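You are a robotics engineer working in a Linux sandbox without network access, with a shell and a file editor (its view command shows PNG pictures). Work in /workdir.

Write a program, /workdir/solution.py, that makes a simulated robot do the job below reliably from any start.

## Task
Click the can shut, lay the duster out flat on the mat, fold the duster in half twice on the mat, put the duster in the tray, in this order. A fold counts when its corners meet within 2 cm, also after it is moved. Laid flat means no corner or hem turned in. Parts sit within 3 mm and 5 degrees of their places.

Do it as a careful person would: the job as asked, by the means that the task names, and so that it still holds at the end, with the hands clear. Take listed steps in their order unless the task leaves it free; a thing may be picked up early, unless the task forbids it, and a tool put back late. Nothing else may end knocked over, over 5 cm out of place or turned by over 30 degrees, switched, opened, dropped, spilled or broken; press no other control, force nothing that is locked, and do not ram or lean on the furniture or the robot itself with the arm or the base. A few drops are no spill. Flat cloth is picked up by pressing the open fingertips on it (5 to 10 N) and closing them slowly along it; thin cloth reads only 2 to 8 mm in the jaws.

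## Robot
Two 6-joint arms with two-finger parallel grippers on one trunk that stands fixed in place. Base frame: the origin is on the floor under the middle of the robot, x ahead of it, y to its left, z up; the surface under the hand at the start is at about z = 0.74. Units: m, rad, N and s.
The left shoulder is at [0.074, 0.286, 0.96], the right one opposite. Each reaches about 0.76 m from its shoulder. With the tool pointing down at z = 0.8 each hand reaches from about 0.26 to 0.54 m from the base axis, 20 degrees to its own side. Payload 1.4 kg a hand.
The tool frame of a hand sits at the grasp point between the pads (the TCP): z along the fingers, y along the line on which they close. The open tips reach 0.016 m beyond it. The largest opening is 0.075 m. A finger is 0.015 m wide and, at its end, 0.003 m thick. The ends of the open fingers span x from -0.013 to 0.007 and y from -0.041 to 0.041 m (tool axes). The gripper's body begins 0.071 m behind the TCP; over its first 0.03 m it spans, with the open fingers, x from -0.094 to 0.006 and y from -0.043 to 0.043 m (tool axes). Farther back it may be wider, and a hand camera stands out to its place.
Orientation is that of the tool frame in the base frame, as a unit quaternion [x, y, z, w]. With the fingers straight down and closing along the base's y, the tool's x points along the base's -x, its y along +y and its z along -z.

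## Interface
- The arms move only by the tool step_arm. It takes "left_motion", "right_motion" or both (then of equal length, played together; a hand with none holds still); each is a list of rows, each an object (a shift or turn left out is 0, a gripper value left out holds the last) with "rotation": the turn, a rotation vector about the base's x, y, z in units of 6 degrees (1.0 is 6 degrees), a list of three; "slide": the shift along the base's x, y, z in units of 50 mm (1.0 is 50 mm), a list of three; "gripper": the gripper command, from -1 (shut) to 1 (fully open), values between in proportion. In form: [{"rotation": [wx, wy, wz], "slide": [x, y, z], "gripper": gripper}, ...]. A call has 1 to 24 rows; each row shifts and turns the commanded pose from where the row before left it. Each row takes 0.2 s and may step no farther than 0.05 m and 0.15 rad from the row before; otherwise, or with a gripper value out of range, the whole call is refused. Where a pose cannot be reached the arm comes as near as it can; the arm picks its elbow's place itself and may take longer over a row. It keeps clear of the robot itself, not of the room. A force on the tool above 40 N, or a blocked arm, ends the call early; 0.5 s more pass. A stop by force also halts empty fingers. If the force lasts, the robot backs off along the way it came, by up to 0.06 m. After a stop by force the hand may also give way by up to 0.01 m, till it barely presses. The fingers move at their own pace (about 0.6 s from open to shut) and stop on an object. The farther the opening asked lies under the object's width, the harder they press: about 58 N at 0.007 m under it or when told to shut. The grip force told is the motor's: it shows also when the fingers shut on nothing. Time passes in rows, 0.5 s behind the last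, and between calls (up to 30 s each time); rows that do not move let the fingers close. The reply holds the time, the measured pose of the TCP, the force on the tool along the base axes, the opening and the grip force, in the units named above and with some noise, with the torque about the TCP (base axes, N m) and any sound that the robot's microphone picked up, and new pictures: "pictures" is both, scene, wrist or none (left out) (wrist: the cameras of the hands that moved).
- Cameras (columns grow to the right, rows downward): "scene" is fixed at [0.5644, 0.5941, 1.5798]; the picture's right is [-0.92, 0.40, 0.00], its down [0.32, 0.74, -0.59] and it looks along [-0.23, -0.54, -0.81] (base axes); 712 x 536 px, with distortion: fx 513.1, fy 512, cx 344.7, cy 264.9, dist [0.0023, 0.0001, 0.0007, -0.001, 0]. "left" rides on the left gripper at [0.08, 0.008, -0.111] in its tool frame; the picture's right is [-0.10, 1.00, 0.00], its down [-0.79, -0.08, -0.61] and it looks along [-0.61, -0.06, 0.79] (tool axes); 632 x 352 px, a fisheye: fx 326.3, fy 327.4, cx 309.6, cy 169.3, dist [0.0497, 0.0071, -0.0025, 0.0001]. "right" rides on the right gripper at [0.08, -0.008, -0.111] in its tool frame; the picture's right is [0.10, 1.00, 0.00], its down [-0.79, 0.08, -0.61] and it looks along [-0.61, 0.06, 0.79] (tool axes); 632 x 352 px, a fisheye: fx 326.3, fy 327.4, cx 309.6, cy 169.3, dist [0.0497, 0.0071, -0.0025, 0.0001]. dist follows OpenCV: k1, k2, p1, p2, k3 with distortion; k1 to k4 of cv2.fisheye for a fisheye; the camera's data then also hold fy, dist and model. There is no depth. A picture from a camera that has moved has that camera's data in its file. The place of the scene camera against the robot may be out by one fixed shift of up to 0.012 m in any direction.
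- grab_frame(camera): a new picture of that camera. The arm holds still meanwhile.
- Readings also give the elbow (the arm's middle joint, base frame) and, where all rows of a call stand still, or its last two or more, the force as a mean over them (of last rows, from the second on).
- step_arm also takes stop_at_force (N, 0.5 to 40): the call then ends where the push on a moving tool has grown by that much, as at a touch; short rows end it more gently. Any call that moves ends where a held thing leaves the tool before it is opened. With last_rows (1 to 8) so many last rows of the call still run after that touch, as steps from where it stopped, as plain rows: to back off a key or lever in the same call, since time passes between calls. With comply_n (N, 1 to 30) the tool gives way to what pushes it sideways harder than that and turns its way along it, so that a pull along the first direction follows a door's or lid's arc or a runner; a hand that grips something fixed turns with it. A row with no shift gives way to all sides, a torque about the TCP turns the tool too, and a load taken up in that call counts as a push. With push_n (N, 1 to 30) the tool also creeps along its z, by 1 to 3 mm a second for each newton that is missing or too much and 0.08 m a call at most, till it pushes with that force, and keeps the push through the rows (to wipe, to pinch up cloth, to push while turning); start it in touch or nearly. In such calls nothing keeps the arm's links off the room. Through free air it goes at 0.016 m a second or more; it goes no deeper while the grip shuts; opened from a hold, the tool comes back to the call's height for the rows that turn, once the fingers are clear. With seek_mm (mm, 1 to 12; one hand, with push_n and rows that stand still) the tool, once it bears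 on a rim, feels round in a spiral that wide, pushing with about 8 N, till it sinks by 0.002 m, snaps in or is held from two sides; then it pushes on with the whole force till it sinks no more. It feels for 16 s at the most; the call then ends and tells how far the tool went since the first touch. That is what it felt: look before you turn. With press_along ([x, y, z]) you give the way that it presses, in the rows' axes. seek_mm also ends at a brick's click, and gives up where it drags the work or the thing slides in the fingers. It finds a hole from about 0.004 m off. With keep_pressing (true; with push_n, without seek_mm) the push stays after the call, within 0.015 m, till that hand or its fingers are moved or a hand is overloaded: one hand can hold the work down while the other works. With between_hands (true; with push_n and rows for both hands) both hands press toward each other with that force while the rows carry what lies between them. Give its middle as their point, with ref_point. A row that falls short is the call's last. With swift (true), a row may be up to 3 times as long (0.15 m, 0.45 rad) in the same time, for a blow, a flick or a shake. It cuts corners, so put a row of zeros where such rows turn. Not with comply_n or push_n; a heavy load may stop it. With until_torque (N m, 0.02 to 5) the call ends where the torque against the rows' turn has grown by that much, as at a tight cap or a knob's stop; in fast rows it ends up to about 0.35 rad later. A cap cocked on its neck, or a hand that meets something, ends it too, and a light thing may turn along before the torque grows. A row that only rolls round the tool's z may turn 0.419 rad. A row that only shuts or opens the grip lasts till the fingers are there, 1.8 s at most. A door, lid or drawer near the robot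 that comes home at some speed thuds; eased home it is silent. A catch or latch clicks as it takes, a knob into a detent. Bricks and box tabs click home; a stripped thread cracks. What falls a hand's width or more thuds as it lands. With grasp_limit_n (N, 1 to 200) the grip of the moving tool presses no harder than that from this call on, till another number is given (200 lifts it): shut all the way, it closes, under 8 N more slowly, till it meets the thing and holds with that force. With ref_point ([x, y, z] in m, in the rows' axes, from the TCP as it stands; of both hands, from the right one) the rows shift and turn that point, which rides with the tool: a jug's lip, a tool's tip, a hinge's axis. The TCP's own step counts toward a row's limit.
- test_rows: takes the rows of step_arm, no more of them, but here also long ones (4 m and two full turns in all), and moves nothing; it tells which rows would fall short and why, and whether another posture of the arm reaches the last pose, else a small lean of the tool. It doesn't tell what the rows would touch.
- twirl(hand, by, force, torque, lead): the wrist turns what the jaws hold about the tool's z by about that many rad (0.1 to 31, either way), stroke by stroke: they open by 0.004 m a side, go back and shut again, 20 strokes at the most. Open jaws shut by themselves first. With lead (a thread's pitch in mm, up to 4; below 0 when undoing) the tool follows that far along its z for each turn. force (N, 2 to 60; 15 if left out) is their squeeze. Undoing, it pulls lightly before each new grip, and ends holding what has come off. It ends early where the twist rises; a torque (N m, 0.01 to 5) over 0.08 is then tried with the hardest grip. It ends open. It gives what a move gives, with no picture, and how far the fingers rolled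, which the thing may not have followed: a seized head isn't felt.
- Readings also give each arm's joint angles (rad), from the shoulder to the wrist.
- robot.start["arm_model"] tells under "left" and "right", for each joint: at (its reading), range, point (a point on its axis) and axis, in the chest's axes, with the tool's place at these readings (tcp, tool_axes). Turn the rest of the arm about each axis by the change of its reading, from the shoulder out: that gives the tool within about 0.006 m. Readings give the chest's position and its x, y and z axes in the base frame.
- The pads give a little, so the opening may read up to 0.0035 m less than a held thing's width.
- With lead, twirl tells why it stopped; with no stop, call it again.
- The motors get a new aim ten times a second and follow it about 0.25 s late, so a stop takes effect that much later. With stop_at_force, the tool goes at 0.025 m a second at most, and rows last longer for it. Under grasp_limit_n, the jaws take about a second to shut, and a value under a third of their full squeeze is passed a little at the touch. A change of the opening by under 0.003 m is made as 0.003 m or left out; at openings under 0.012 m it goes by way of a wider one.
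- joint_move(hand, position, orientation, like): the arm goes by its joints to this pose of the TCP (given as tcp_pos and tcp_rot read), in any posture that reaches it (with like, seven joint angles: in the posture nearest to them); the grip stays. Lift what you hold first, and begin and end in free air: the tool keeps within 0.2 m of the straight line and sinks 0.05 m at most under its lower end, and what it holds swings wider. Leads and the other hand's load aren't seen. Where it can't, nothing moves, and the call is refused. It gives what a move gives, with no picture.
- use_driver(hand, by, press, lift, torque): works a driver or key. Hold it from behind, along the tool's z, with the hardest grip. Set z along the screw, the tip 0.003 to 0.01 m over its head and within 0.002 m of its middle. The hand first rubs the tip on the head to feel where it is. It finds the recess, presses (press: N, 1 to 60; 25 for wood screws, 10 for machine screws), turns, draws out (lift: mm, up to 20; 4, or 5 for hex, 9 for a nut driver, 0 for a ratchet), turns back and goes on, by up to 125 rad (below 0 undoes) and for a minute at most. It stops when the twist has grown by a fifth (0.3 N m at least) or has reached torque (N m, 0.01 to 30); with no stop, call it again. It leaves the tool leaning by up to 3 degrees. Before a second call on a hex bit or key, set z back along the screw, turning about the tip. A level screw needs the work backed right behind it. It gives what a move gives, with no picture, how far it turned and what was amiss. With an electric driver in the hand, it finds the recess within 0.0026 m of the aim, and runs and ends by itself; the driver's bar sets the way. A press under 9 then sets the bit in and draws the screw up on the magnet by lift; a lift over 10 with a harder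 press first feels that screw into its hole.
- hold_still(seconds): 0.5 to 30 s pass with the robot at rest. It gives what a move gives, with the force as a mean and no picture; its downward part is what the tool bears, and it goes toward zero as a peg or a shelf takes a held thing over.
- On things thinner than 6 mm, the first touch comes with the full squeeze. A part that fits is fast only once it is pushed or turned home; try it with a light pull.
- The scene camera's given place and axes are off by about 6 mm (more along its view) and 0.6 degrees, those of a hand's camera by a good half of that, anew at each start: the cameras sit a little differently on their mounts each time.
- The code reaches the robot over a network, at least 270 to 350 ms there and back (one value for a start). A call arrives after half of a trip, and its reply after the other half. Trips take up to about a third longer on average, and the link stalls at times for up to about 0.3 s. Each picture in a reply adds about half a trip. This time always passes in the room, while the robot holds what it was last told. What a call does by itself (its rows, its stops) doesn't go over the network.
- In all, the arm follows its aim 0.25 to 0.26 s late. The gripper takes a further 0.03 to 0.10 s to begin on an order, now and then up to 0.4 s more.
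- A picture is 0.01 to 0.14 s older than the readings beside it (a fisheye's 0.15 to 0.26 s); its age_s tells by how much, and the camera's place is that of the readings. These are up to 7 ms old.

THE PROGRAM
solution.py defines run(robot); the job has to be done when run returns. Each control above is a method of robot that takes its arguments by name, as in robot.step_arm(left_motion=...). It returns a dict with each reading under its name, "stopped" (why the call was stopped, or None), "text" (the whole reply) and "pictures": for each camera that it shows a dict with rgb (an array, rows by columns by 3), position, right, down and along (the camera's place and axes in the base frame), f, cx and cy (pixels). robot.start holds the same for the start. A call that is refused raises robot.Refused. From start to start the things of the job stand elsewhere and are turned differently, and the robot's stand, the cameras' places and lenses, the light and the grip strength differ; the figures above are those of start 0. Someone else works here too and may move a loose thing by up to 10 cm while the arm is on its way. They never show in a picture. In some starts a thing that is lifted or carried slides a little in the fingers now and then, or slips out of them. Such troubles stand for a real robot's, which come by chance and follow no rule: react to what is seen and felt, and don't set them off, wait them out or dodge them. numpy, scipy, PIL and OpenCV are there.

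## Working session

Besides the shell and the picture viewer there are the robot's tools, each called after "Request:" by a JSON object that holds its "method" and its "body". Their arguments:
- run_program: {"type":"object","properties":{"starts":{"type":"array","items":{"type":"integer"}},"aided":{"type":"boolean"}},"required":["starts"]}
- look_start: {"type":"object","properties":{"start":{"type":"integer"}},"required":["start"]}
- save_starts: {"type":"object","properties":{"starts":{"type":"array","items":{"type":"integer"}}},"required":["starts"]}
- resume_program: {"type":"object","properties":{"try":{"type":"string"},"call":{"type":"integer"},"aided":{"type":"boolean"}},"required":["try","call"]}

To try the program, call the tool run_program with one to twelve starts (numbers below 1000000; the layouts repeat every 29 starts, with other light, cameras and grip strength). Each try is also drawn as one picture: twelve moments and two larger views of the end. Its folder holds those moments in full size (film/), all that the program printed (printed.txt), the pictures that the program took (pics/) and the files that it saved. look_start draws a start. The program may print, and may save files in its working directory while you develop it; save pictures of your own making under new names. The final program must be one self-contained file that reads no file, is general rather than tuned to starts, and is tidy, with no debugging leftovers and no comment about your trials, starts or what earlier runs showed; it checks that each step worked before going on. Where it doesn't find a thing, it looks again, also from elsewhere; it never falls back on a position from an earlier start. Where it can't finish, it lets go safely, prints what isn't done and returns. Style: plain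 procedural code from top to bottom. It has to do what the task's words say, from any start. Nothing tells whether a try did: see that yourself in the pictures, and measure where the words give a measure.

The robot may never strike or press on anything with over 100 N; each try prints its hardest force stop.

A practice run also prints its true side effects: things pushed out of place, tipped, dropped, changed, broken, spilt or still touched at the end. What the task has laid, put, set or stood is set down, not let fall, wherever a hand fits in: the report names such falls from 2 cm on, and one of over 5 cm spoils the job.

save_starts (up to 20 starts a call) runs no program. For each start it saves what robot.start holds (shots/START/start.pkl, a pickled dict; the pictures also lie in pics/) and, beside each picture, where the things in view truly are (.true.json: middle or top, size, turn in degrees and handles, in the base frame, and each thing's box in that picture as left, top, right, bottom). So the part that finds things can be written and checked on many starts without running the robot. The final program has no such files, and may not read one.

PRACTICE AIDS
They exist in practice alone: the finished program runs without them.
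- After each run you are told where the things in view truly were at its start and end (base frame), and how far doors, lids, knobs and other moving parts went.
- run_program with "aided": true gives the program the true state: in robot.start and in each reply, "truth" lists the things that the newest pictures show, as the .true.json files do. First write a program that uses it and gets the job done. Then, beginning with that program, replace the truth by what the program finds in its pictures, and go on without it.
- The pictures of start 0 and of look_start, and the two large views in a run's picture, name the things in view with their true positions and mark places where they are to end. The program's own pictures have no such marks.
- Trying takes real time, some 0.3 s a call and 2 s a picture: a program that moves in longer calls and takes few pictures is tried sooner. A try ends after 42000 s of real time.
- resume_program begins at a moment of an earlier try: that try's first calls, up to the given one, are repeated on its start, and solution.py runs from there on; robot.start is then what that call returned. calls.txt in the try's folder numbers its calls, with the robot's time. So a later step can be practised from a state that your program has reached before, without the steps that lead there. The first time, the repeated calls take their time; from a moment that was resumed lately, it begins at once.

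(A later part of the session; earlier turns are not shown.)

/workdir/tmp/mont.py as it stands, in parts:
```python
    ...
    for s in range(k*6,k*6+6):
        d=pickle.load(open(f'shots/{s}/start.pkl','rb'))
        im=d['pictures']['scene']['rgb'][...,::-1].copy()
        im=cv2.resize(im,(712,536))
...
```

```bash
cd /workdir; cat > tmp/mont2.py <<'E'
import pickle, numpy as np, cv2, sys, json
def mont(ims,cols):
    while len(ims)%cols: ims.append(np.zeros_like(ims[0]))
    return np.vstack([np.hstack(ims[i:i+cols]) for i in range(0,len(ims),cols)])
ims=[]
for s in range(12,30):
    d=pickle.load(open(f'shots/{s}/start.pkl','rb'))
    im=d['pictures']['scene']['rgb'][...,::-1].copy()
    im=cv2.resize(im,(356,268),interpolation=cv2.INTER_AREA)
    cv2.putText(im,str(s),(10,30),0,1,(0,0,255),2)
    ims.append(im)
cv2.imwrite('tmp/a.png',mont(ims,5))
for s in range(29):
    d=pickle.load(open(f'shots/{s}/start.pkl','rb'))
    p=d['pictures']['scene']
    t=[x for x in json.load(open(f'shots/{s}/pics/000_scene.true.json'))['things'] if x['name']=='duster'][0]
    oc=np.array(t['own_corners'])
    print(s,p['position'].round(2),round(p['f']),p['rgb'].shape, d['left_tcp_pos'],d['right_tcp_pos'],(oc-t['centre']).round(2)[:,:2].tolist(), oc[:,2], t['top_z'])
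E
python3 tmp/mont2.py
```

```text
0 [0.56 0.59 1.58] 513 (536, 712, 3) [0.2688, 0.0416, 0.9722] [0.3119, -0.2447, 0.9704] [[-0.07, 0.02], [-0.07, -0.08], [0.04, 0.03], [-0.01, 0.11]] [0.741 0.752 0.741 0.742] 0.808
1 [0.65 0.53 1.67] 500 (536, 712, 3) [0.2695, 0.0439, 0.9726] [0.3258, -0.2249, 0.9702] [[-0.08, 0.04], [-0.08, -0.07], [0.05, 0.04], [0.02, 0.11]] [0.741 0.749 0.742 0.741] 0.819
2 [ 0.69 -0.55  1.55] 627 (536, 712, 3) [0.2645, 0.056, 1.0045] [0.3145, -0.2366, 0.9705] [[-0.07, 0.03], [-0.07, -0.06], [0.01, 0.05], [0.05, 0.1]] [0.741 0.752 0.746 0.754] 0.812
3 [ 0.76 -0.3   1.62] 581 (536, 712, 3) [0.2726, 0.0068, 0.9991] [0.2835, -0.2738, 0.9707] [[-0.06, 0.02], [-0.08, -0.06], [0.04, 0.03], [0.02, 0.11]] [0.741 0.766 0.744 0.743] 0.807
4 [ 0.49 -0.69  1.66] 717 (536, 712, 3) [0.3088, 0.1189, 0.972] [0.2422, -0.4861, 0.9677] [[-0.04, 0.02], [-0.09, -0.05], [0.05, 0.05], [0.02, 0.11]] [0.741 0.752 0.752 0.741] 0.805
5 [ 0.78 -0.52  1.35] 742 (536, 712, 3) [0.3056, 0.1289, 0.9706] [0.3123, -0.1097, 0.9709] [[-0.05, 0.06], [-0.09, -0.01], [0.06, 0.01], [0.07, 0.07]] [0.741 0.762 0.742 0.754] 0.816
6 [ 0.61 -0.57  1.48] 694 (536, 712, 3) [0.3171, 0.1048, 0.972] [0.2939, -0.1597, 1.001] [[-0.04, 0.03], [-0.1, -0.02], [0.04, 0.03], [0.03, 0.1]] [0.741 0.755 0.746 0.743] 0.808
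7 [0.52 1.   1.4 ] 543 (536, 712, 3) [0.2976, 0.1525, 0.9709] [0.3206, -0.0932, 0.9704] [[-0.06, 0.01], [-0.07, -0.08], [0.05, 0.04], [-0.04, 0.09]] [0.741 0.75  0.741 0.742] 0.799
8 [0.5  0.95 1.37] 536 (536, 712, 3) [0.3182, 0.0945, 0.9715] [0.3125, -0.1108, 0.9706] [[-0.05, 0.01], [-0.08, -0.07], [0.04, 0.04], [-0.0, 0.11]] [0.741 0.756 0.741 0.743] 0.81
9 [ 0.76 -0.43  1.5 ] 706 (536, 712, 3) [0.3132, 0.116, 0.972] [0.2935, -0.1603, 1.0117] [[-0.07, 0.07], [-0.09, -0.01], [0.08, 0.0], [0.02, 0.08]] [0.741 0.758 0.741 0.741] 0.803
10 [0.6  0.69 1.41] 592 (536, 712, 3) [0.2666, 0.0458, 0.9942] [0.3305, -0.2167, 0.9701] [[-0.06, 0.0], [-0.07, -0.08], [0.03, 0.05], [-0.04, 0.09]] [0.741 0.75  0.742 0.741] 0.796
11 [0.73 0.51 1.68] 530 (536, 712, 3) [0.2641, 0.0698, 0.9723] [0.2397, -0.4927, 1.0019] [[-0.09, -0.01], [-0.06, -0.07], [0.03, 0.08], [-0.04, 0.08]] [0.741 0.756 0.741 0.741] 0.801
12 [0.78 0.4  1.66] 485 (536, 712, 3) [0.2728, 0.0012, 0.9733] [0.2985, -0.3279, 0.9703] [[-0.06, 0.01], [-0.07, -0.07], [0.05, 0.04], [-0.02, 0.11]] [0.741 0.755 0.743 0.744] 0.802
13 [0.63 0.72 1.5 ] 507 (536, 712, 3) [0.2647, 0.0562, 0.9728] [0.2955, -0.2656, 1.0233] [[-0.05, 0.02], [-0.09, -0.05], [0.05, 0.02], [0.05, 0.1]] [0.741 0.749 0.741 0.743] 0.818
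14 [0.78 0.62 1.4 ] 540 (536, 712, 3) [0.2623, 0.0681, 0.9734] [0.3398, -0.1977, 0.9706] [[-0.09, 0.02], [-0.07, -0.07], [0.08, 0.05], [0.03, 0.1]] [0.741 0.752 0.741 0.758] 0.819
15 [0.71 0.67 1.52] 525 (536, 712, 3) [0.2662, 0.0559, 0.9714] [0.2995, -0.1434, 0.9709] [[-0.05, -0.0], [-0.08, -0.08], [0.05, 0.03], [0.02, 0.1]] [0.741 0.751 0.741 0.746] 0.798
16 [ 0.81 -0.58  1.49] 739 (536, 712, 3) [0.2633, 0.0631, 0.9739] [0.3097, -0.2437, 0.994] [[-0.06, 0.04], [-0.1, -0.05], [0.05, 0.02], [0.01, 0.1]] [0.741 0.751 0.741 0.741] 0.794
17 [ 0.81 -0.5   1.56] 614 (536, 712, 3) [0.2629, 0.0728, 0.9714] [0.3299, -0.2145, 0.9706] [[-0.05, 0.03], [-0.09, -0.05], [0.06, 0.03], [0.04, 0.11]] [0.741 0.751 0.741 0.742] 0.802
18 [ 0.79 -0.53  1.66] 742 (536, 712, 3) [0.3192, 0.097, 0.9713] [0.2421, -0.4864, 0.968] [[-0.05, 0.03], [-0.09, -0.05], [0.05, 0.03], [0.05, 0.09]] [0.741 0.766 0.752 0.757] 0.807
19 [0.73 0.46 1.64] 496 (536, 712, 3) [0.2693, -0.0144, 0.9747] [0.3545, -0.2821, 0.9709] [[-0.06, 0.07], [-0.1, -0.02], [0.06, 0.02], [0.06, 0.08]] [0.741 0.75  0.742 0.755] 0.81
20 [ 0.74 -0.67  1.81] 742 (536, 712, 3) [0.3017, 0.1384, 0.9714] [0.3031, -0.1379, 1.0181] [[-0.04, 0.06], [-0.09, -0.0], [0.06, 0.01], [0.08, 0.06]] [0.741 0.759 0.741 0.749] 0.81
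21 [0.75 0.52 1.74] 478 (536, 712, 3) [0.3104, 0.1147, 0.9713] [0.2519, -0.473, 0.9697] [[-0.04, 0.03], [-0.09, -0.03], [0.03, 0.04], [0.06, 0.1]] [0.741 0.756 0.757 0.745] 0.809
22 [0.64 0.76 1.5 ] 518 (536, 712, 3) [0.2627, 0.0763, 0.9711] [0.3355, -0.2065, 0.9705] [[-0.06, 0.04], [-0.09, -0.05], [0.06, 0.02], [0.02, 0.11]] [0.741 0.763 0.741 0.743] 0.798
23 [0.8  0.62 1.56] 481 (536, 712, 3) [0.3161, 0.1047, 0.9712] [0.3459, -0.1936, 0.9708] [[-0.07, 0.01], [-0.06, -0.07], [0.05, 0.04], [-0.01, 0.11]] [0.741 0.759 0.741 0.742] 0.805
24 [ 0.82 -0.54  1.57] 742 (536, 712, 3) [0.3016, 0.1411, 0.9704] [0.2762, -0.4471, 0.9688] [[-0.04, 0.07], [-0.1, 0.0], [0.05, 0.02], [0.06, 0.07]] [0.741 0.764 0.741 0.743] 0.815
25 [0.45 0.81 1.37] 543 (536, 712, 3) [0.2604, 0.0722, 0.9727] [0.2808, -0.1792, 1.0023] [[-0.06, 0.02], [-0.07, -0.07], [0.04, 0.04], [0.01, 0.12]] [0.741 0.752 0.744 0.744] 0.802
26 [0.76 1.   1.77] 742 (536, 712, 3) [0.3043, 0.135, 0.9708] [0.3079, -0.1267, 0.9709] [[-0.06, 0.03], [-0.08, -0.06], [0.03, 0.04], [0.01, 0.1]] [0.741 0.749 0.75  0.742] 0.819
27 [0.72 0.51 1.61] 517 (536, 712, 3) [0.2663, 0.0577, 0.9723] [0.2792, -0.1851, 1.0087] [[-0.06, 0.01], [-0.07, -0.08], [0.02, 0.03], [-0.01, 0.1]] [0.741 0.765 0.755 0.751] 0.795
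28 [0.71 0.59 1.52] 551 (536, 712, 3) [0.269, -0.0132, 0.9726] [0.2998, -0.2563, 0.9911] [[-0.05, 0.02], [-0.07, -0.07], [0.05, 0.03], [0.01, 0.11]] [0.741 0.752 0.742 0.744] 0.81
```

View /workdir/tmp/a.png

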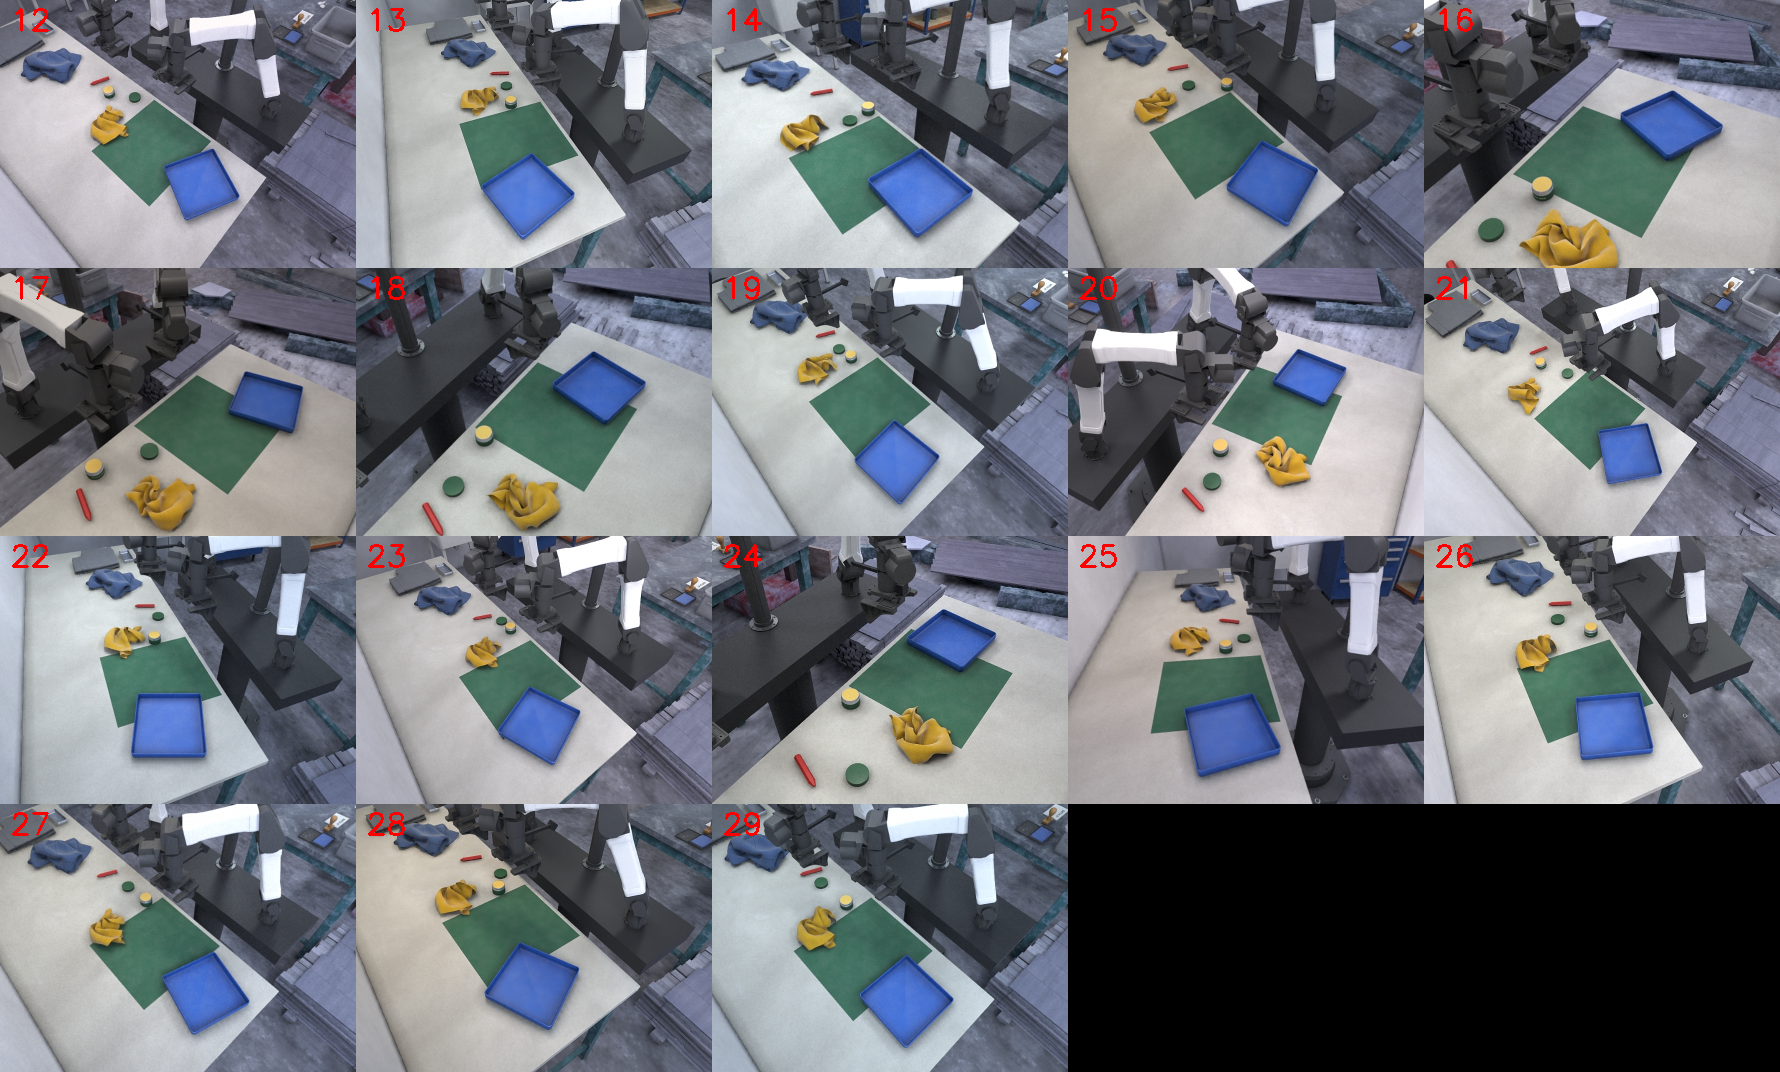

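```bash
cd /workdir; cat > tmp/mont3.py <<'E'
import pickle, numpy as np, cv2, sys, json
def mont(ims,cols):
    while len(ims)%cols: ims.append(np.zeros_like(ims[0]))
    return np.vstack([np.hstack(ims[i:i+cols]) for i in range(0,len(ims),cols)])
def proj(p,P):
    d=np.atleast_2d(P)-p['position']
    x,y,z=d@p['right'],d@p['down'],d@p['along']
    return np.stack([p['f']*x/z+p['cx'],p['fy']*y/z+p['cy']],1)
ims=[]
for s in [4,5,6,9,18,20,24,10]:
    d=pickle.load(open(f'shots/{s}/start.pkl','rb'))
    p=d['pictures']['scene']
    t=[x for x in json.load(open(f'shots/{s}/pics/000_scene.true.json'))['things'] if x['name']=='duster'][0]
    c=proj(p,t['centre'])[0]
    k=2.2
    M=np.array([[k,0,220-k*c[0]],[0,k,200-k*c[1]]])
    im=cv2.warpAffine(p['rgb'][...,::-1].copy(),M,(440,400),flags=cv2.INTER_CUBIC)
    for i,q in enumerate(proj(p,t['own_corners'])):
        q=(M@[*q,1]).astype(int)
        cv2.circle(im,tuple(q),4,(0,0,255),1); cv2.putText(im,str(i),tuple(q+5),0,.6,(0,0,255),1)
    ims.append(im)
cv2.imwrite('tmp/a.png',mont(ims,4))
E
python3 tmp/mont3.py
```

```text
(no output)
```

View /workdir/tmp/a.png

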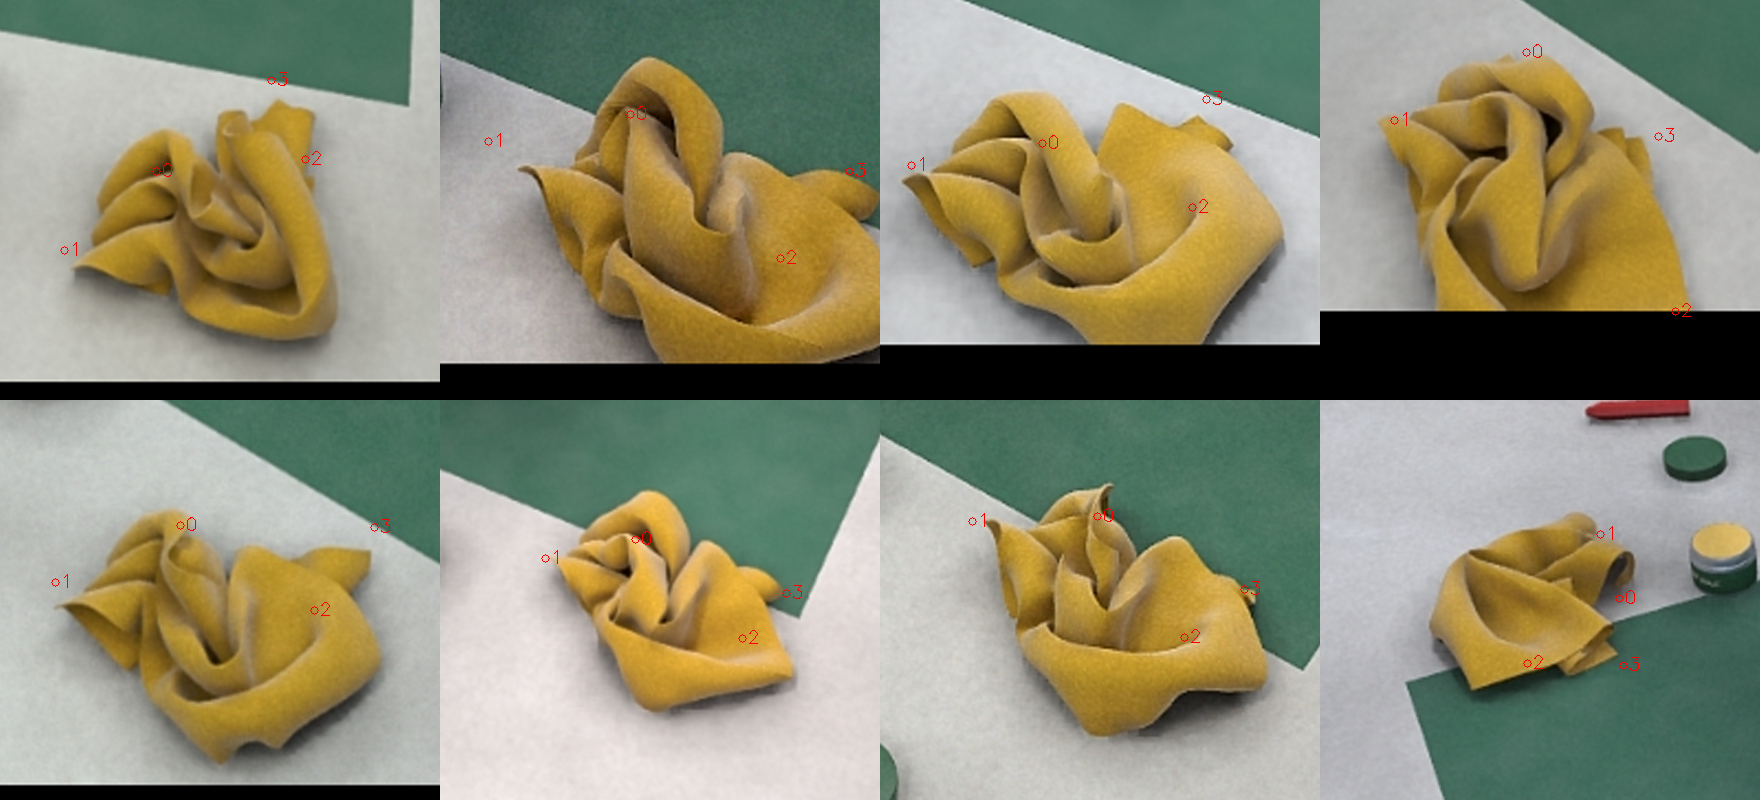

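```bash
cd /workdir; cat > tmp/kin.py <<'E'
import pickle, numpy as np
from scipy.spatial.transform import Rotation as Rot
np.set_printoptions(precision=4,suppress=True,linewidth=150)
def fk(m,q):
    R=np.eye(3); t=np.zeros(3); pts=[];axs=[]
    for i in range(7):
        a=np.array(m['axis'][i]); p=np.array(m['point'][i])
        pts.append(R@p+t); axs.append(R@a)
        if not a.any(): continue
        r=Rot.from_rotvec(a/np.linalg.norm(a)*(q[i]-m['at'][i])).as_matrix()
        t=t+R@(p-r@p); R=R@r
    return R@np.array(m['tcp'])+t, R@np.array(m['tool_axes']).T, np.array(pts),np.array(axs)
if __name__=='__main__':
  for s in [0,4,7]:
    d=pickle.load(open(f'shots/{s}/start.pkl','rb'))
    print(d['chest position'],d['chest axes'])
    for h in ['left','right']:
        m=d['arm_model'][h]
        p,R,pts,axs=fk(m,[0,0,0,np.pi/2,np.pi/2,np.pi/2,0])
        print(h,p,'\n',R.T)
        if s==0: print(np.hstack([pts,axs]))
E
python3 tmp/kin.py
```

```text
[-0.0002, 0.0001, 0.9599] [[1.0, -0.0004, 0.0], [0.0004, 1.0, 0.0], [0.0, 0.0, 1.0]]
left [0.281  0.3    0.0837] 
 [[-1.      0.     -0.0001]
 [ 0.      1.     -0.    ]
 [ 0.0001 -0.0001 -1.    ]]
[[ 0.06    0.3    -0.0409  0.      0.     -1.    ]
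 [ 0.08    0.2999 -0.      0.      1.      0.    ]
 [ 0.08    0.2999 -0.      0.      0.      0.    ]
 [ 0.08    0.3     0.2639  0.      1.      0.    ]
 [ 0.325   0.3     0.324   0.      1.      0.    ]
 [ 0.3646  0.3     0.2501  1.     -0.      0.0001]
 [ 0.325   0.3     0.2147 -0.0001  0.0001  1.    ]]
right [ 0.2809 -0.3     0.0837] 
 [[-1.     -0.      0.0002]
 [-0.0001  1.     -0.0001]
 [-0.0002 -0.0001 -1.    ]]
[[ 0.06   -0.3    -0.0409  0.      0.      1.    ]
 [ 0.08   -0.3    -0.      0.      1.      0.    ]
 [ 0.08   -0.3    -0.      0.      0.      0.    ]
 [ 0.08   -0.3     0.264   0.      1.     -0.    ]
 [ 0.3251 -0.3     0.324   0.      1.     -0.    ]
 [ 0.3645 -0.3     0.25   -1.      0.      0.0002]
 [ 0.325  -0.3     0.2147 -0.0002 -0.0001 -1.    ]]
[-0.0, 0.0, 0.96] [[1.0, -0.0004, 0.0], [0.0004, 1.0, 0.0], [0.0, 0.0, 1.0]]
left [0.2809 0.3    0.0837] 
 [[-1.      0.0001  0.0001]
 [ 0.0001  1.     -0.    ]
 [-0.0001 -0.0001 -1.    ]]
right [ 0.281  -0.3     0.0838] 
 [[-1.      0.     -0.0001]
 [ 0.0001  1.     -0.    ]
 [ 0.0001  0.     -1.0001]]
[0.0001, 0.0001, 0.96] [[1.0, -0.0004, 0.0], [0.0004, 1.0, 0.0], [0.0, 0.0, 1.0]]
left [0.2809 0.3    0.0837] 
 [[-1.     -0.      0.0002]
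 [ 0.      1.      0.0001]
 [-0.0002  0.     -1.    ]]
right [ 0.2809 -0.3     0.0837] 
 [[-1.     -0.0001 -0.0001]
 [-0.0001  1.     -0.    ]
 [ 0.     -0.0001 -1.    ]]
```

```bash
cd /workdir; cat > solution.py <<'E'
import time, os
import numpy as np
from scipy.spatial.transform import Rotation as Rot
np.set_printoptions(precision=4,suppress=True,linewidth=150)
def run(robot):
    print(os.getcwd(), os.listdir('.'))
    t0=time.time()
    def show(tag,r,h='right'):
        print(tag,'wall %.1f'%(time.time()-t0),'t',r['time'],r[h+'_tcp_pos'],r[h+'_tcp_rot'],r[h+'_wrist_force'],r[h+'_opening'],r['stopped'])
    print(robot.start.keys()); print(robot.start['truth'])
    show('start',robot.start)
    r=robot.step_arm(right_motion=[{'slide':[0,-.4,-.5]}]*4); show('down',r); print(r['text']); print(r.keys())
    for i in range(3):
        r=robot.step_arm(right_motion=[{'slide':[0,0,0]}]); show('zero',r)
    for i in range(6):
        r=robot.step_arm(right_motion=[{'slide':[0.04,0,0]}]); show('+2mm x',r)
    for i in range(6):
        r=robot.step_arm(right_motion=[{'slide':[0,0.04,0]}]); show('+2mm y',r)
    for i in range(6):
        r=robot.step_arm(right_motion=[{'slide':[0,0,0.04]}]); show('+2mm z',r)
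    r=robot.step_arm(right_motion=[{'slide':[0,0,-.5]}]*2,pictures='both'); show('down',r); print(r['text']); print(r['truth'])
    r=robot.grab_frame(camera='right'); print(r.keys(), r['text'], time.time()-t0)
    r=robot.test_rows(right_motion=[{'slide':[8,0,0]}]); print(r)
    r=robot.step_arm(right_motion=[{'slide':[0.4,0.3,0]}]*4); show('side',r)
    r=robot.step_arm(right_motion=[{'slide':[0,0,-.2]}]*12,stop_at_force=6,pictures='wrist'); show('touch',r); print(r['text'])
    for i in range(2):
        r=robot.step_arm(right_motion=[{'slide':[0,0,0]}]); show('zero',r)
    r=robot.step_arm(right_motion=[{'slide':[0,0,0]}]*5,push_n=6); show('push',r); print(r['text'])
    r=robot.step_arm(right_motion=[{'slide':[0,0,0.5]}]*2); show('up',r)
E
```

```text
(no output)
```

Request:
{"method": "run_program", "body": {"starts": [0], "aided": true}}

```text
start 0: the program ran to its end; ended at 38 s after 31 calls; force stops 0; side effects: none; picture: runs/003_start0/film.png
truly, at the start (base frame, m): wax can middle [0.321, -0.156, 0.759], turned -100.0 degrees; wax can lid middle [0.328, -0.326, 0.746], turned 99.0 degrees; duster middle [0.478, -0.141, 0.76], its own corners [[0.409, -0.117, 0.741], [0.409, -0.22, 0.752], [0.515, -0.112, 0.741], [0.473, -0.033, 0.742]], 24% lying open; mat top [0.41, 0.055, 0.74], turned -90.0 degrees; tray top [0.426, 0.296, 0.744], turned -91.0 degrees; crayon middle [0.321, -0.411, 0.748], turned -20.0 degrees; tray middle [0.426, 0.296, 0.755], turned -91.0 degrees
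truly, at the end (base frame, m): wax can middle [0.321, -0.156, 0.759], turned -100.0 degrees; wax can lid middle [0.328, -0.326, 0.746], turned 99.0 degrees; duster middle [0.478, -0.141, 0.759], its own corners [[0.409, -0.117, 0.741], [0.405, -0.217, 0.744], [0.515, -0.112, 0.741], [0.473, -0.033, 0.742]], 24% lying open; mat top [0.41, 0.055, 0.74], turned -90.0 degrees; tray top [0.426, 0.296, 0.744], turned -91.0 degrees; crayon middle [0.321, -0.411, 0.748], turned -20.0 degrees; tray middle [0.426, 0.296, 0.755], turned -91.0 degrees; blue shorts middle [0.425, -0.675, 0.766], its own corners (two of the hem, then the upper outer ends) [[0.453, -0.598, 0.741], [0.461, -0.775, 0.741], [0.42, -0.664, 0.761], [0.45, -0.655, 0.768]], the middle of its top edge [0.465, -0.604, 0.765], 21% lying open
 None
touch wall 24.4 t 32.7 [0.4092, -0.2534, 0.7564] [-0.003, 1.0, -0.005, 0.01] [0.5, -0.4, 3.7] 0.0747 stopped in row 11 (right hand): the force on the tool changed by as much as was asked; the commanded pose now lies on the row's line, as far along as the tool got
time: 32.7
left_tcp_pos: [0.2687, 0.0415, 0.9722]
left_tcp_rot: [0.006, 1.0, 0.001, 0.003]
left_wrist_force: [-0.6, 0.0, -0.6]
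left_moment: [0.01, 0.0, -0.01]
left_opening: 0.0751
left_gripper_force: 0.1
left_joint angles: [0.799, 0.342, 0.0, 1.452, 1.344, 1.576, 0.787]
left_elbow: [0.136, 0.222, 1.2088]
right_tcp_pos: [0.4092, -0.2534, 0.7564]
right_tcp_rot: [-0.003, 1.0, -0.005, 0.01]
right_wrist_force: [0.5, -0.4, 3.7]
right_moment: [0.17, 0.02, 0.0]
right_opening: 0.0747
right_gripper_force: 0.0
right_joint angles: [0.124, 0.731, 0.0, 1.763, 0.63, 1.583, 0.115]
right_elbow: [0.2549, -0.2761, 1.1569]
right joints allow a turn about the tool's z of: [1.92, -2.269]
chest position: [-0.0002, 0.0001, 0.9599]
chest axes: [[1.0, 0.0, 0.0], [0.0, 1.0, 0.0], [0.0, 0.0, 1.0]]
stopped in row 11 (right hand): the force on the tool changed by as much as was asked; the commanded pose now lies on the row's line, as far along as the tool got
zero wall 27.1 t 33.9 [0.4092, -0.2534, 0.7564] [-0.003, 1.0, -0.005, 0.01] [0.1, -0.9, 3.9] 0.0747 None
zero wall 29.0 t 35.0 [0.4092, -0.2534, 0.7564] [-0.003, 1.0, -0.005, 0.01] [1.4, -0.9, 3.3] 0.0747 None
push wall 32.2 t 36.8 [0.4094, -0.2538, 0.7557] [-0.003, 1.0, -0.005, 0.01] [-0.3, -1.4, 4.8] 0.0747 None
time: 36.8
left_tcp_pos: [0.2687, 0.0415, 0.9722]
left_tcp_rot: [0.006, 1.0, 0.0, 0.003]
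left_wrist_force: [0.5, -0.6, -0.1]
left_mean force: [-0.08, -0.04, 0.11]
left_moment: [0.01, 0.03, 0.05]
left_opening: 0.0751
left_gripper_force: 0.0
left_joint angles: [0.799, 0.342, 0.0, 1.452, 1.344, 1.576, 0.787]
left_elbow: [0.136, 0.222, 1.2088]
right_tcp_pos: [0.4094, -0.2538, 0.7557]
right_tcp_rot: [-0.003, 1.0, -0.005, 0.01]
right_wrist_force: [-0.3, -1.4, 4.8]
right_mean force: [-0.37, -0.91, 3.74]
right_moment: [0.13, 0.02, 0.02]
right_opening: 0.0747
right_gripper_force: 0.1
right_joint angles: [0.122, 0.731, 0.0, 1.763, 0.628, 1.583, 0.115]
right_elbow: [0.2551, -0.2759, 1.1561]
right joints allow a turn about the tool's z of: [1.92, -2.269]
chest position: [-0.0002, 0.0001, 0.9599]
chest axes: [[1.0, 0.0, 0.0001], [0.0, 1.0, 0.0], [-0.0001, 0.0, 1.0]]
up wall 34.6 t 38.1 [0.4087, -0.2541, 0.7869] [-0.003, 1.0, -0.005, 0.007] [0.9, 0.3, -1.8] 0.0751 None
```

```bash
cd /workdir; ls -R runs | head -40; cut -c1-330 runs/003_start0/printed.txt | grep -v '^left_' | head -120; head -5 runs/003_start0/calls.txt
```

```text
runs:
003_start0

runs/003_start0:
calls.txt
film
film.png
pics
printed.txt
solution.py

runs/003_start0/film:
00_0s.png
01_6s.png
02_6s.png
03_11s.png
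04_16s.png
05_22s.png
06_22s.png
07_25s.png
08_33s.png
09_38s.png
10_38s.png
11_38s.png

runs/003_start0/pics:
000_left.json
000_left.png
000_right.json
000_right.png
000_scene.json
000_scene.png
027_right.json
027_right.png
027_scene.json
027_scene.png
028_right.json
028_right.png
031_right.json
031_right.png
/workdir/runs/003_start0 ['.link', 'solution.py', 'printed.txt', 'pics']
dict_keys(['stopped', 'text', 'time', 'left_tcp_pos', 'left_tcp_rot', 'left_wrist_force', 'left_moment', 'left_opening', 'left_gripper_force', 'left_joint angles', 'left_elbow', 'right_tcp_pos', 'right_tcp_rot', 'right_wrist_force', 'right_moment', 'right_opening', 'right_gripper_force', 'right_joint angles', 'right_elbow', 'che
[{'name': 'wax can', 'centre': [0.321, -0.156, 0.759], 'size': [0.054, 0.054, 0.039], 'yaw': -100.0, 'tilt': 0, 'foot_top_z': [0.74, 0.779]}, {'name': 'wax can lid', 'centre': [0.328, -0.326, 0.746], 'size': [0.058, 0.058, 0.013], 'yaw': 99.0, 'tilt': 0, 'foot_top_z': [0.74, 0.753]}, {'name': 'duster', 'centre': [0.478, -0.141, 
start wall 0.0 t 0.0 [0.3119, -0.2447, 0.9704] [-0.003, 1.0, -0.005, 0.001] [0.5, -0.4, 0.0] 0.0751 None
down wall 1.0 t 1.5 [0.3072, -0.3246, 0.8761] [0.007, 1.0, -0.007, -0.005] [0.2, -0.4, 0.6] 0.0751 None
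time: 1.5
right_tcp_pos: [0.3072, -0.3246, 0.8761]
right_tcp_rot: [0.007, 1.0, -0.007, -0.005]
right_wrist_force: [0.2, -0.4, 0.6]
right_moment: [0.02, 0.02, -0.02]
right_opening: 0.0751
right_gripper_force: 0.1
right_joint angles: [-0.077, 0.171, 0.0, 2.065, 0.915, 1.587, -0.065]
right_elbow: [0.1249, -0.3049, 1.2199]
right joints allow a turn about the tool's z of: [2.269, -2.094]
chest position: [-0.0002, 0.0001, 0.9599]
chest axes: [[1.0, 0.0, 0.0], [0.0, 1.0, 0.0], [0.0, 0.0, 1.0]]
dict_keys(['stopped', 'text', 'time', 'left_tcp_pos', 'left_tcp_rot', 'left_wrist_force', 'left_moment', 'left_opening', 'left_gripper_force', 'left_joint angles', 'left_elbow', 'right_tcp_pos', 'right_tcp_rot', 'right_wrist_force', 'right_moment', 'right_opening', 'right_gripper_force', 'right_joint angles', 'right_elbow', "rig
zero wall 1.6 t 2.6 [0.3129, -0.3258, 0.8752] [0.0, 1.0, -0.008, 0.006] [0.3, 0.6, 0.6] 0.0751 None
zero wall 2.2 t 3.6 [0.3129, -0.3258, 0.8752] [0.0, 1.0, -0.008, 0.006] [0.0, -0.4, 1.8] 0.0751 None
zero wall 2.7 t 4.7 [0.3129, -0.3258, 0.8752] [0.0, 1.0, -0.008, 0.006] [-0.6, 0.2, 1.4] 0.0751 None
+2mm x wall 3.3 t 5.7 [0.3125, -0.3258, 0.874] [0.0, 1.0, -0.008, 0.004] [-1.0, 1.4, 1.4] 0.0751 None
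+2mm x wall 4.2 t 6.8 [0.3116, -0.3252, 0.8724] [-0.001, 1.0, -0.008, -0.001] [-2.0, 0.9, 0.1] 0.0751 None
+2mm x wall 4.8 t 7.8 [0.3119, -0.3253, 0.8714] [-0.001, 1.0, -0.008, -0.003] [-3.5, -0.4, -0.2] 0.0751 None
+2mm x wall 5.3 t 8.9 [0.314, -0.3251, 0.8709] [-0.001, 1.0, -0.008, -0.002] [-2.8, 0.7, -0.4] 0.0751 None
+2mm x wall 5.9 t 9.9 [0.3165, -0.3256, 0.8711] [-0.001, 1.0, -0.008, -0.001] [-3.8, -0.1, -0.7] 0.0751 None
+2mm x wall 6.5 t 11.0 [0.3185, -0.3255, 0.8709] [-0.001, 1.0, -0.008, 0.0] [-4.2, -0.2, -0.9] 0.0751 None
+2mm y wall 7.4 t 12.0 [0.3194, -0.3247, 0.8714] [-0.002, 1.0, -0.008, 0.001] [-2.4, -0.2, -0.8] 0.0751 None
+2mm y wall 7.9 t 13.1 [0.3198, -0.3229, 0.8713] [-0.004, 1.0, -0.008, 0.001] [-2.4, 0.0, 0.1] 0.0751 None
+2mm y wall 8.5 t 14.2 [0.3198, -0.3211, 0.8713] [-0.004, 1.0, -0.008, 0.001] [-2.4, -1.0, 0.5] 0.0751 None
+2mm y wall 9.1 t 15.2 [0.3199, -0.3193, 0.8715] [-0.004, 1.0, -0.008, 0.001] [-2.7, -0.5, -0.2] 0.0751 None
+2mm y wall 9.7 t 16.2 [0.3199, -0.3176, 0.8714] [-0.004, 1.0, -0.008, 0.001] [-2.5, -0.4, -0.8] 0.0751 None
+2mm y wall 10.6 t 17.3 [0.3202, -0.3148, 0.8715] [-0.004, 1.0, -0.007, 0.001] [-1.3, 0.0, -0.3] 0.0751 None
+2mm z wall 11.2 t 18.4 [0.3218, -0.3148, 0.8723] [-0.003, 1.0, -0.008, 0.003] [-3.1, -0.9, -1.1] 0.0751 None
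+2mm z wall 11.8 t 19.4 [0.3217, -0.3142, 0.8726] [-0.003, 1.0, -0.008, 0.003] [-3.4, -0.1, -0.6] 0.0751 None
+2mm z wall 12.3 t 20.5 [0.322, -0.3141, 0.8738] [-0.003, 1.0, -0.008, 0.003] [-1.8, -1.0, -0.8] 0.0751 None
+2mm z wall 12.9 t 21.5 [0.3225, -0.3141, 0.8759] [-0.003, 1.0, -0.007, 0.002] [-2.0, -0.5, -0.6] 0.0751 None
+2mm z wall 13.8 t 22.6 [0.3212, -0.3144, 0.8766] [-0.004, 1.0, -0.007, -0.002] [-1.6, -0.3, -1.1] 0.0751 None
+2mm z wall 14.4 t 23.6 [0.3206, -0.314, 0.8777] [-0.004, 1.0, -0.007, -0.004] [-1.8, 0.2, -0.8] 0.0751 None
down wall 16.2 t 24.9 [0.3208, -0.3142, 0.8382] [-0.003, 1.0, -0.007, -0.005] [-0.7, 0.0, 1.2] 0.0751 None
time: 24.9
right_tcp_pos: [0.3208, -0.3142, 0.8382]
right_tcp_rot: [-0.003, 1.0, -0.007, -0.005]
right_wrist_force: [-0.7, 0.0, 1.2]
right_moment: [-0.02, 0.03, 0.01]
right_opening: 0.0751
right_gripper_force: 0.1
right_joint angles: [-0.038, 0.286, 0.0, 2.089, 0.775, 1.585, -0.044]
right_elbow: [0.155, -0.304, 1.2129]
right joints allow a turn about the tool's z of: [2.094, -2.094]
chest position: [-0.0002, 0.0001, 0.9599]
chest axes: [[1.0, 0.0, 0.0], [0.0, 1.0, 0.0], [0.0, 0.0, 1.0]]
[{'name': 'wax can', 'centre': [0.321, -0.156, 0.759], 'size': [0.054, 0.054, 0.039], 'yaw': -100.0, 'tilt': 0, 'foot_top_z': [0.74, 0.779]}, {'name': 'wax can lid', 'centre': [0.328, -0.326, 0.746], 'size': [0.058, 0.058, 0.013], 'yaw': 99.0, 'tilt': 0, 'foot_top_z': [0.74, 0.753]}, {'name': 'duster', 'centre': [0.478, -0.141, 
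dict_keys(['stopped', 'text', 'taken', 'truth', 'pictures']) taken 17.04507875442505
{'stopped': None, 'text': 'right hand would fall short: row 1 (row 1: joint 4 at its end (1 is at the shoulder); short by 0.185 m and 0.0 rad; no clear posture reaches the last pose from here)', 'right hand would fall short': 'row 1 (row 1: joint 4 at its end (1 is at the shoulder); short by 0.185 m and 0.0 rad; no clear posture
side wall 18.3 t 27.7 [0.4084, -0.2539, 0.8352] [-0.009, 1.0, -0.004, 0.018] [-3.0, -1.1, 0.9] 0.0751 None
touch wall 24.4 t 32.7 [0.4092, -0.2534, 0.7564] [-0.003, 1.0, -0.005, 0.01] [0.5, -0.4, 3.7] 0.0747 stopped in row 11 (right hand): the force on the tool changed by as much as was asked; the commanded pose now lies on the row's line, as far along as the tool got
time: 32.7
right_tcp_pos: [0.4092, -0.2534, 0.7564]
right_tcp_rot: [-0.003, 1.0, -0.005, 0.01]
right_wrist_force: [0.5, -0.4, 3.7]
right_moment: [0.17, 0.02, 0.0]
right_opening: 0.0747
right_gripper_force: 0.0
right_joint angles: [0.124, 0.731, 0.0, 1.763, 0.63, 1.583, 0.115]
right_elbow: [0.2549, -0.2761, 1.1569]
right joints allow a turn about the tool's z of: [1.92, -2.269]
chest position: [-0.0002, 0.0001, 0.9599]
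chest axes: [[1.0, 0.0, 0.0], [0.0, 1.0, 0.0], [0.0, 0.0, 1.0]]
stopped in row 11 (right hand): the force on the tool changed by as much as was asked; the commanded pose now lies on the row's line, as far along as the tool got
zero wall 27.1 t 33.9 [0.4092, -0.2534, 0.7564] [-0.003, 1.0, -0.005, 0.01] [0.1, -0.9, 3.9] 0.0747 None
zero wall 29.0 t 35.0 [0.4092, -0.2534, 0.7564] [-0.003, 1.0, -0.005, 0.01] [1.4, -0.9, 3.3] 0.0747 None
push wall 32.2 t 36.8 [0.4094, -0.2538, 0.7557] [-0.003, 1.0, -0.005, 0.01] [-0.3, -1.4, 4.8] 0.0747 None
time: 36.8
right_tcp_pos: [0.4094, -0.2538, 0.7557]
right_tcp_rot: [-0.003, 1.0, -0.005, 0.01]
right_wrist_force: [-0.3, -1.4, 4.8]
right_mean force: [-0.37, -0.91, 3.74]
right_moment: [0.13, 0.02, 0.02]
right_opening: 0.0747
right_gripper_force: 0.1
right_joint angles: [0.122, 0.731, 0.0, 1.763, 0.628, 1.583, 0.115]
right_elbow: [0.2551, -0.2759, 1.1561]
right joints allow a turn about the tool's z of: [1.92, -2.269]
chest position: [-0.0002, 0.0001, 0.9599]
chest axes: [[1.0, 0.0, 0.0001], [0.0, 1.0, 0.0], [-0.0001, 0.0, 1.0]]
up wall 34.6 t 38.1 [0.4087, -0.2541, 0.7869] [-0.003, 1.0, -0.005, 0.007] [0.9, 0.3, -1.8] 0.0751 None
1 1.5 s step_arm
2 2.6 s step_arm
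3 3.6 s step_arm
4 4.7 s step_arm
5 5.7 s step_arm
```

```bash
mkdir -p /workdir/dev; cd /workdir/dev; cat > base.py <<'E'
import time
import cv2
import numpy as np
from scipy.spatial.transform import Rotation as Rot
np.set_printoptions(precision=3, suppress=True, linewidth=170)
HANDS = ("left", "right")
SIDE = {"left": 1.0, "right": -1.0}
UP = np.array([0.0, 0.0, 1.0])
DOWN_TOOL = np.diag([-1.0, 1.0, -1.0])
S = {}

def unit(v):
    v = np.asarray(v, float)
    return v / (np.linalg.norm(v) + 1e-12)

def rot(v):
    return Rot.from_rotvec(v).as_matrix()

def rotvec(R):
    return Rot.from_matrix(R).as_rotvec()

def tool(yaw=0.0, pitch=0.0, roll=0.0):
    """degrees; pitch>0: fingers point away from the camera side"""
    y, p, r = np.radians([yaw, pitch, roll])
    return rot([0, 0, y]) @ rot([0, -p, 0]) @ rot([r, 0, 0]) @ DOWN_TOOL

def joints(hand, p, R):
    """Joint angles and margin"""
    w = np.asarray(p) - 0.044 * R[:, 0] - 0.1663 * R[:, 2] - [0.06, 0.3 * SIDE[hand], 0.96]
    az = np.arctan2(w[1], w[0])
    pitch, side, roll = Rot.from_matrix(rot([0, 0, -az]) @ R @ DOWN_TOOL).as_euler("YXZ")
    x = np.hypot(w[0], w[1]) - 0.02 + 0.074 * np.sin(pitch)
    z = w[2] + 0.074 * np.cos(pitch)
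    d = np.hypot(x, z)
    c = np.clip((d * d - 0.264 ** 2 - 0.2523 ** 2) / (2 * 0.264 * 0.2523), -1, 1)
    bend = np.arccos(c)
    q1 = np.arctan2(x, z) - np.arctan2(0.2523 * np.sin(bend), 0.264 + 0.2523 * c)
    q3 = bend + 0.2402
    q4 = pitch + np.pi - q1 - q3
    margin = min((0.5163 - d) * 8, 3.054 - q3, 1.536 - abs(q4), 1.536 - abs(side), 2.059 - abs(roll), q1 + 1.536)
    return np.array([az, q1, q3, q4, side, roll]), margin

def pose(hand):
    r = S["last"]
    return np.array(r[hand + "_tcp_pos"]), Rot.from_quat(r[hand + "_tcp_rot"]).as_matrix()

def begin(robot):
    S.clear()
    S.update(robot=robot, last=robot.start, t0=time.time(), n=0)
    S["aim"] = {h: pose(h) for h in HANDS}

def line(a, b, step=0.03, turn=0.14, n=None):
    (p0, R0), (p1, R1) = a, b
    p1 = np.asarray(p1, float)
    w = rotvec(R1 @ R0.T)
    if n is None:
        n = max(1, int(np.ceil(max(np.linalg.norm(p1 - p0) / step, np.linalg.norm(w) / turn))))
    return [(p0 + (p1 - p0) * k / n, rot(w * k / n) @ R0) for k in range(1, n + 1)]

def play(paths, grips=None, **opts):
    n = max(len(p) for p in paths.values())
    for first in range(0, n, 24):
        args = {}
        for h, path in paths.items():
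            rows = []
            p0, R0 = S["aim"][h]
            for k in range(first, min(n, first + 24)):
                p, R = path[min(k, len(path) - 1)]
                row = {"slide": ((p - p0) / 0.05).tolist(), "rotation": (rotvec(R @ R0.T) / np.radians(6)).tolist()}
                if grips and h in grips:
                    g = np.atleast_1d(grips[h])
                    row["gripper"] = float(np.clip(g[min(k, len(g) - 1)] / 0.0375 - 1, -1, 1))
                rows.append(row)
                p0, R0 = p, R
            S["aim"][h] = (p0, R0)
            args[h + "_motion"] = rows
        o = dict(opts)
        if first + 24 < n:
            o.pop("pictures", None)
        r = S["last"] = S["robot"].step_arm(**args, **o)
        S["n"] += 1
        if r["stopped"] or "push_n" in opts:
            for h in paths:
                S["aim"][h] = (pose(h)[0], S["aim"][h][1])
        if r["stopped"]:
            print("   stopped:", r["stopped"][:150])
            break
    return r

def move(goals, step=0.03, grips=None, **opts):
    n = max(len(line(S["aim"][h], g, step)) for h, g in goals.items())
    for h, g in goals.items():
        m = joints(h, *g)[1]
        if m < 0.02: print("   margin", h, g[0], m)
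    return play({h: line(S["aim"][h], g, n=n) for h, g in goals.items()}, grips, **opts)

def shift(hands, d, step=0.03, **opts):
    return move({h: (S["aim"][h][0] + d, S["aim"][h][1]) for h in hands}, step, **opts)

def grip(hands, widths, **opts):
    return play({h: [S["aim"][h]] * len(np.atleast_1d(widths)) for h in hands}, {h: widths for h in hands}, **opts)

def look(cam="scene"):
    r = S["robot"].grab_frame(camera=cam)
    S["n"] += 1
    if "truth" in r: S["truth"] = r["truth"]
    return r["pictures"][cam]

def thing(name):
    for t in S.get("truth", S["robot"].start["truth"]):
        if t["name"] == name: return t

def show(tag, hands=HANDS):
    r = S["last"]
    print("[%d] %s t=%.0f wall=%.0f" % (S["n"], tag, r["time"], time.time() - S["t0"]), *[
        "%s p%s aim%s f%s o%.4f" % (h[0], pose(h)[0], S["aim"][h][0], r[h + "_wrist_force"], r[h + "_opening"]) for h in hands])

def cloth(tag=""):
    pic = look()
    t = thing("duster")
    c = np.array(t["own_corners"])
    d = [round(float(np.linalg.norm(c[i] - c[j])), 3) for i, j in [(0, 1), (1, 2), (2, 3), (3, 0), (0, 2), (1, 3)]]
    print("[%d] cloth" % S["n"], tag, t["own_corners"], t["lies_open"], t["top_z"], d)
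    return c
E
cat > e1.py <<'E'
def run(robot):
    begin(robot)
    print(joints('right',*pose('right')), robot.start['right_joint angles'])
    print(joints('left',*pose('left')), robot.start['left_joint angles'])
    c = cloth()
    cen = np.array(thing('duster')['centre'])
    move({'left': ([0.25,0.33,0.97], tool(0))})
    g = c[1] + 0.015*unit(cen-c[1])
    R = tool(35)
    move({'right': ([g[0]-0.02,g[1]-0.02,0.85], R)}, pictures='wrist'); show('over')
    move({'right': ([g[0],g[1],0.79], R)}, grips={'right':0.05}, pictures='wrist'); show('over')
    shift(['right'], [0,0,-0.05], 0.008, stop_at_force=5, pictures='wrist'); show('down')
    grip(['right'], np.linspace(0.045,0,6), pictures='wrist'); show('shut')
    shift(['right'], [0,0,0.12], 0.02); show('up'); cloth()
    move({'right': ([0.40,-0.02,1.05], tool(35,30))},0.02); show('up'); cloth()
    move({'right': ([0.40,0.03,1.2], tool(45,60))},0.02); show('up'); cloth()
    move({'left': ([0.30,0.25,1.0], tool(-60,30))},0.03,pictures='both'); show('up'); cloth()
    move({'right': ([0.30,0.03,1.13], tool(45,40))},0.02); show('up'); cloth()
    move({'right': ([0.54,0.03,0.78], tool(35,30))},0.02); show('up'); cloth()
    grip(['right'], [0.03,0.05]); shift(['right'], [-0.1,-0.2,0.2]); cloth()
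E
cat > mk.sh <<'E'
#!/bin/bash
cd /workdir/dev; cat "$@" > ../solution.py; python3 -m py_compile ../solution.py
E
chmod +x mk.sh; ./mk.sh base.py e1.py
cat > sheet.py <<'E'
import sys,glob,cv2,numpy as np,os
# sheet.py run pattern cols width [from to]
run=sorted(glob.glob(f'/workdir/runs/{sys.argv[1]}*'))[-1]
fs=sorted(f for p in sys.argv[2].split(',') for f in glob.glob(f'{run}/{p}'))
cols=int(sys.argv[3]); w=int(sys.argv[4])
if len(sys.argv)>5: fs=[f for f in fs if int(sys.argv[5])<=int(os.path.basename(f).split('_')[0])<=int(sys.argv[6])]
ims=[cv2.imread(f) for f in fs]
h=max(int(i.shape[0]*w/i.shape[1]) for i in ims)
out=[]
for f,i in zip(fs,ims):
    o=np.zeros((h,w,3),np.uint8); r=cv2.resize(i,(w,int(i.shape[0]*w/i.shape[1])),interpolation=cv2.INTER_AREA); o[:r.shape[0]]=r
    cv2.putText(o,os.path.basename(f)[:-4],(4,16),0,.5,(0,0,255),1); out.append(o)
while len(out)%cols: out.append(np.zeros_like(out[0]))
cv2.imwrite('/workdir/tmp/a.png',np.vstack([np.hstack(out[i:i+cols]) for i in range(0,len(out),cols)]))
print(run,len(fs))
E
```

```text
(no output)
```

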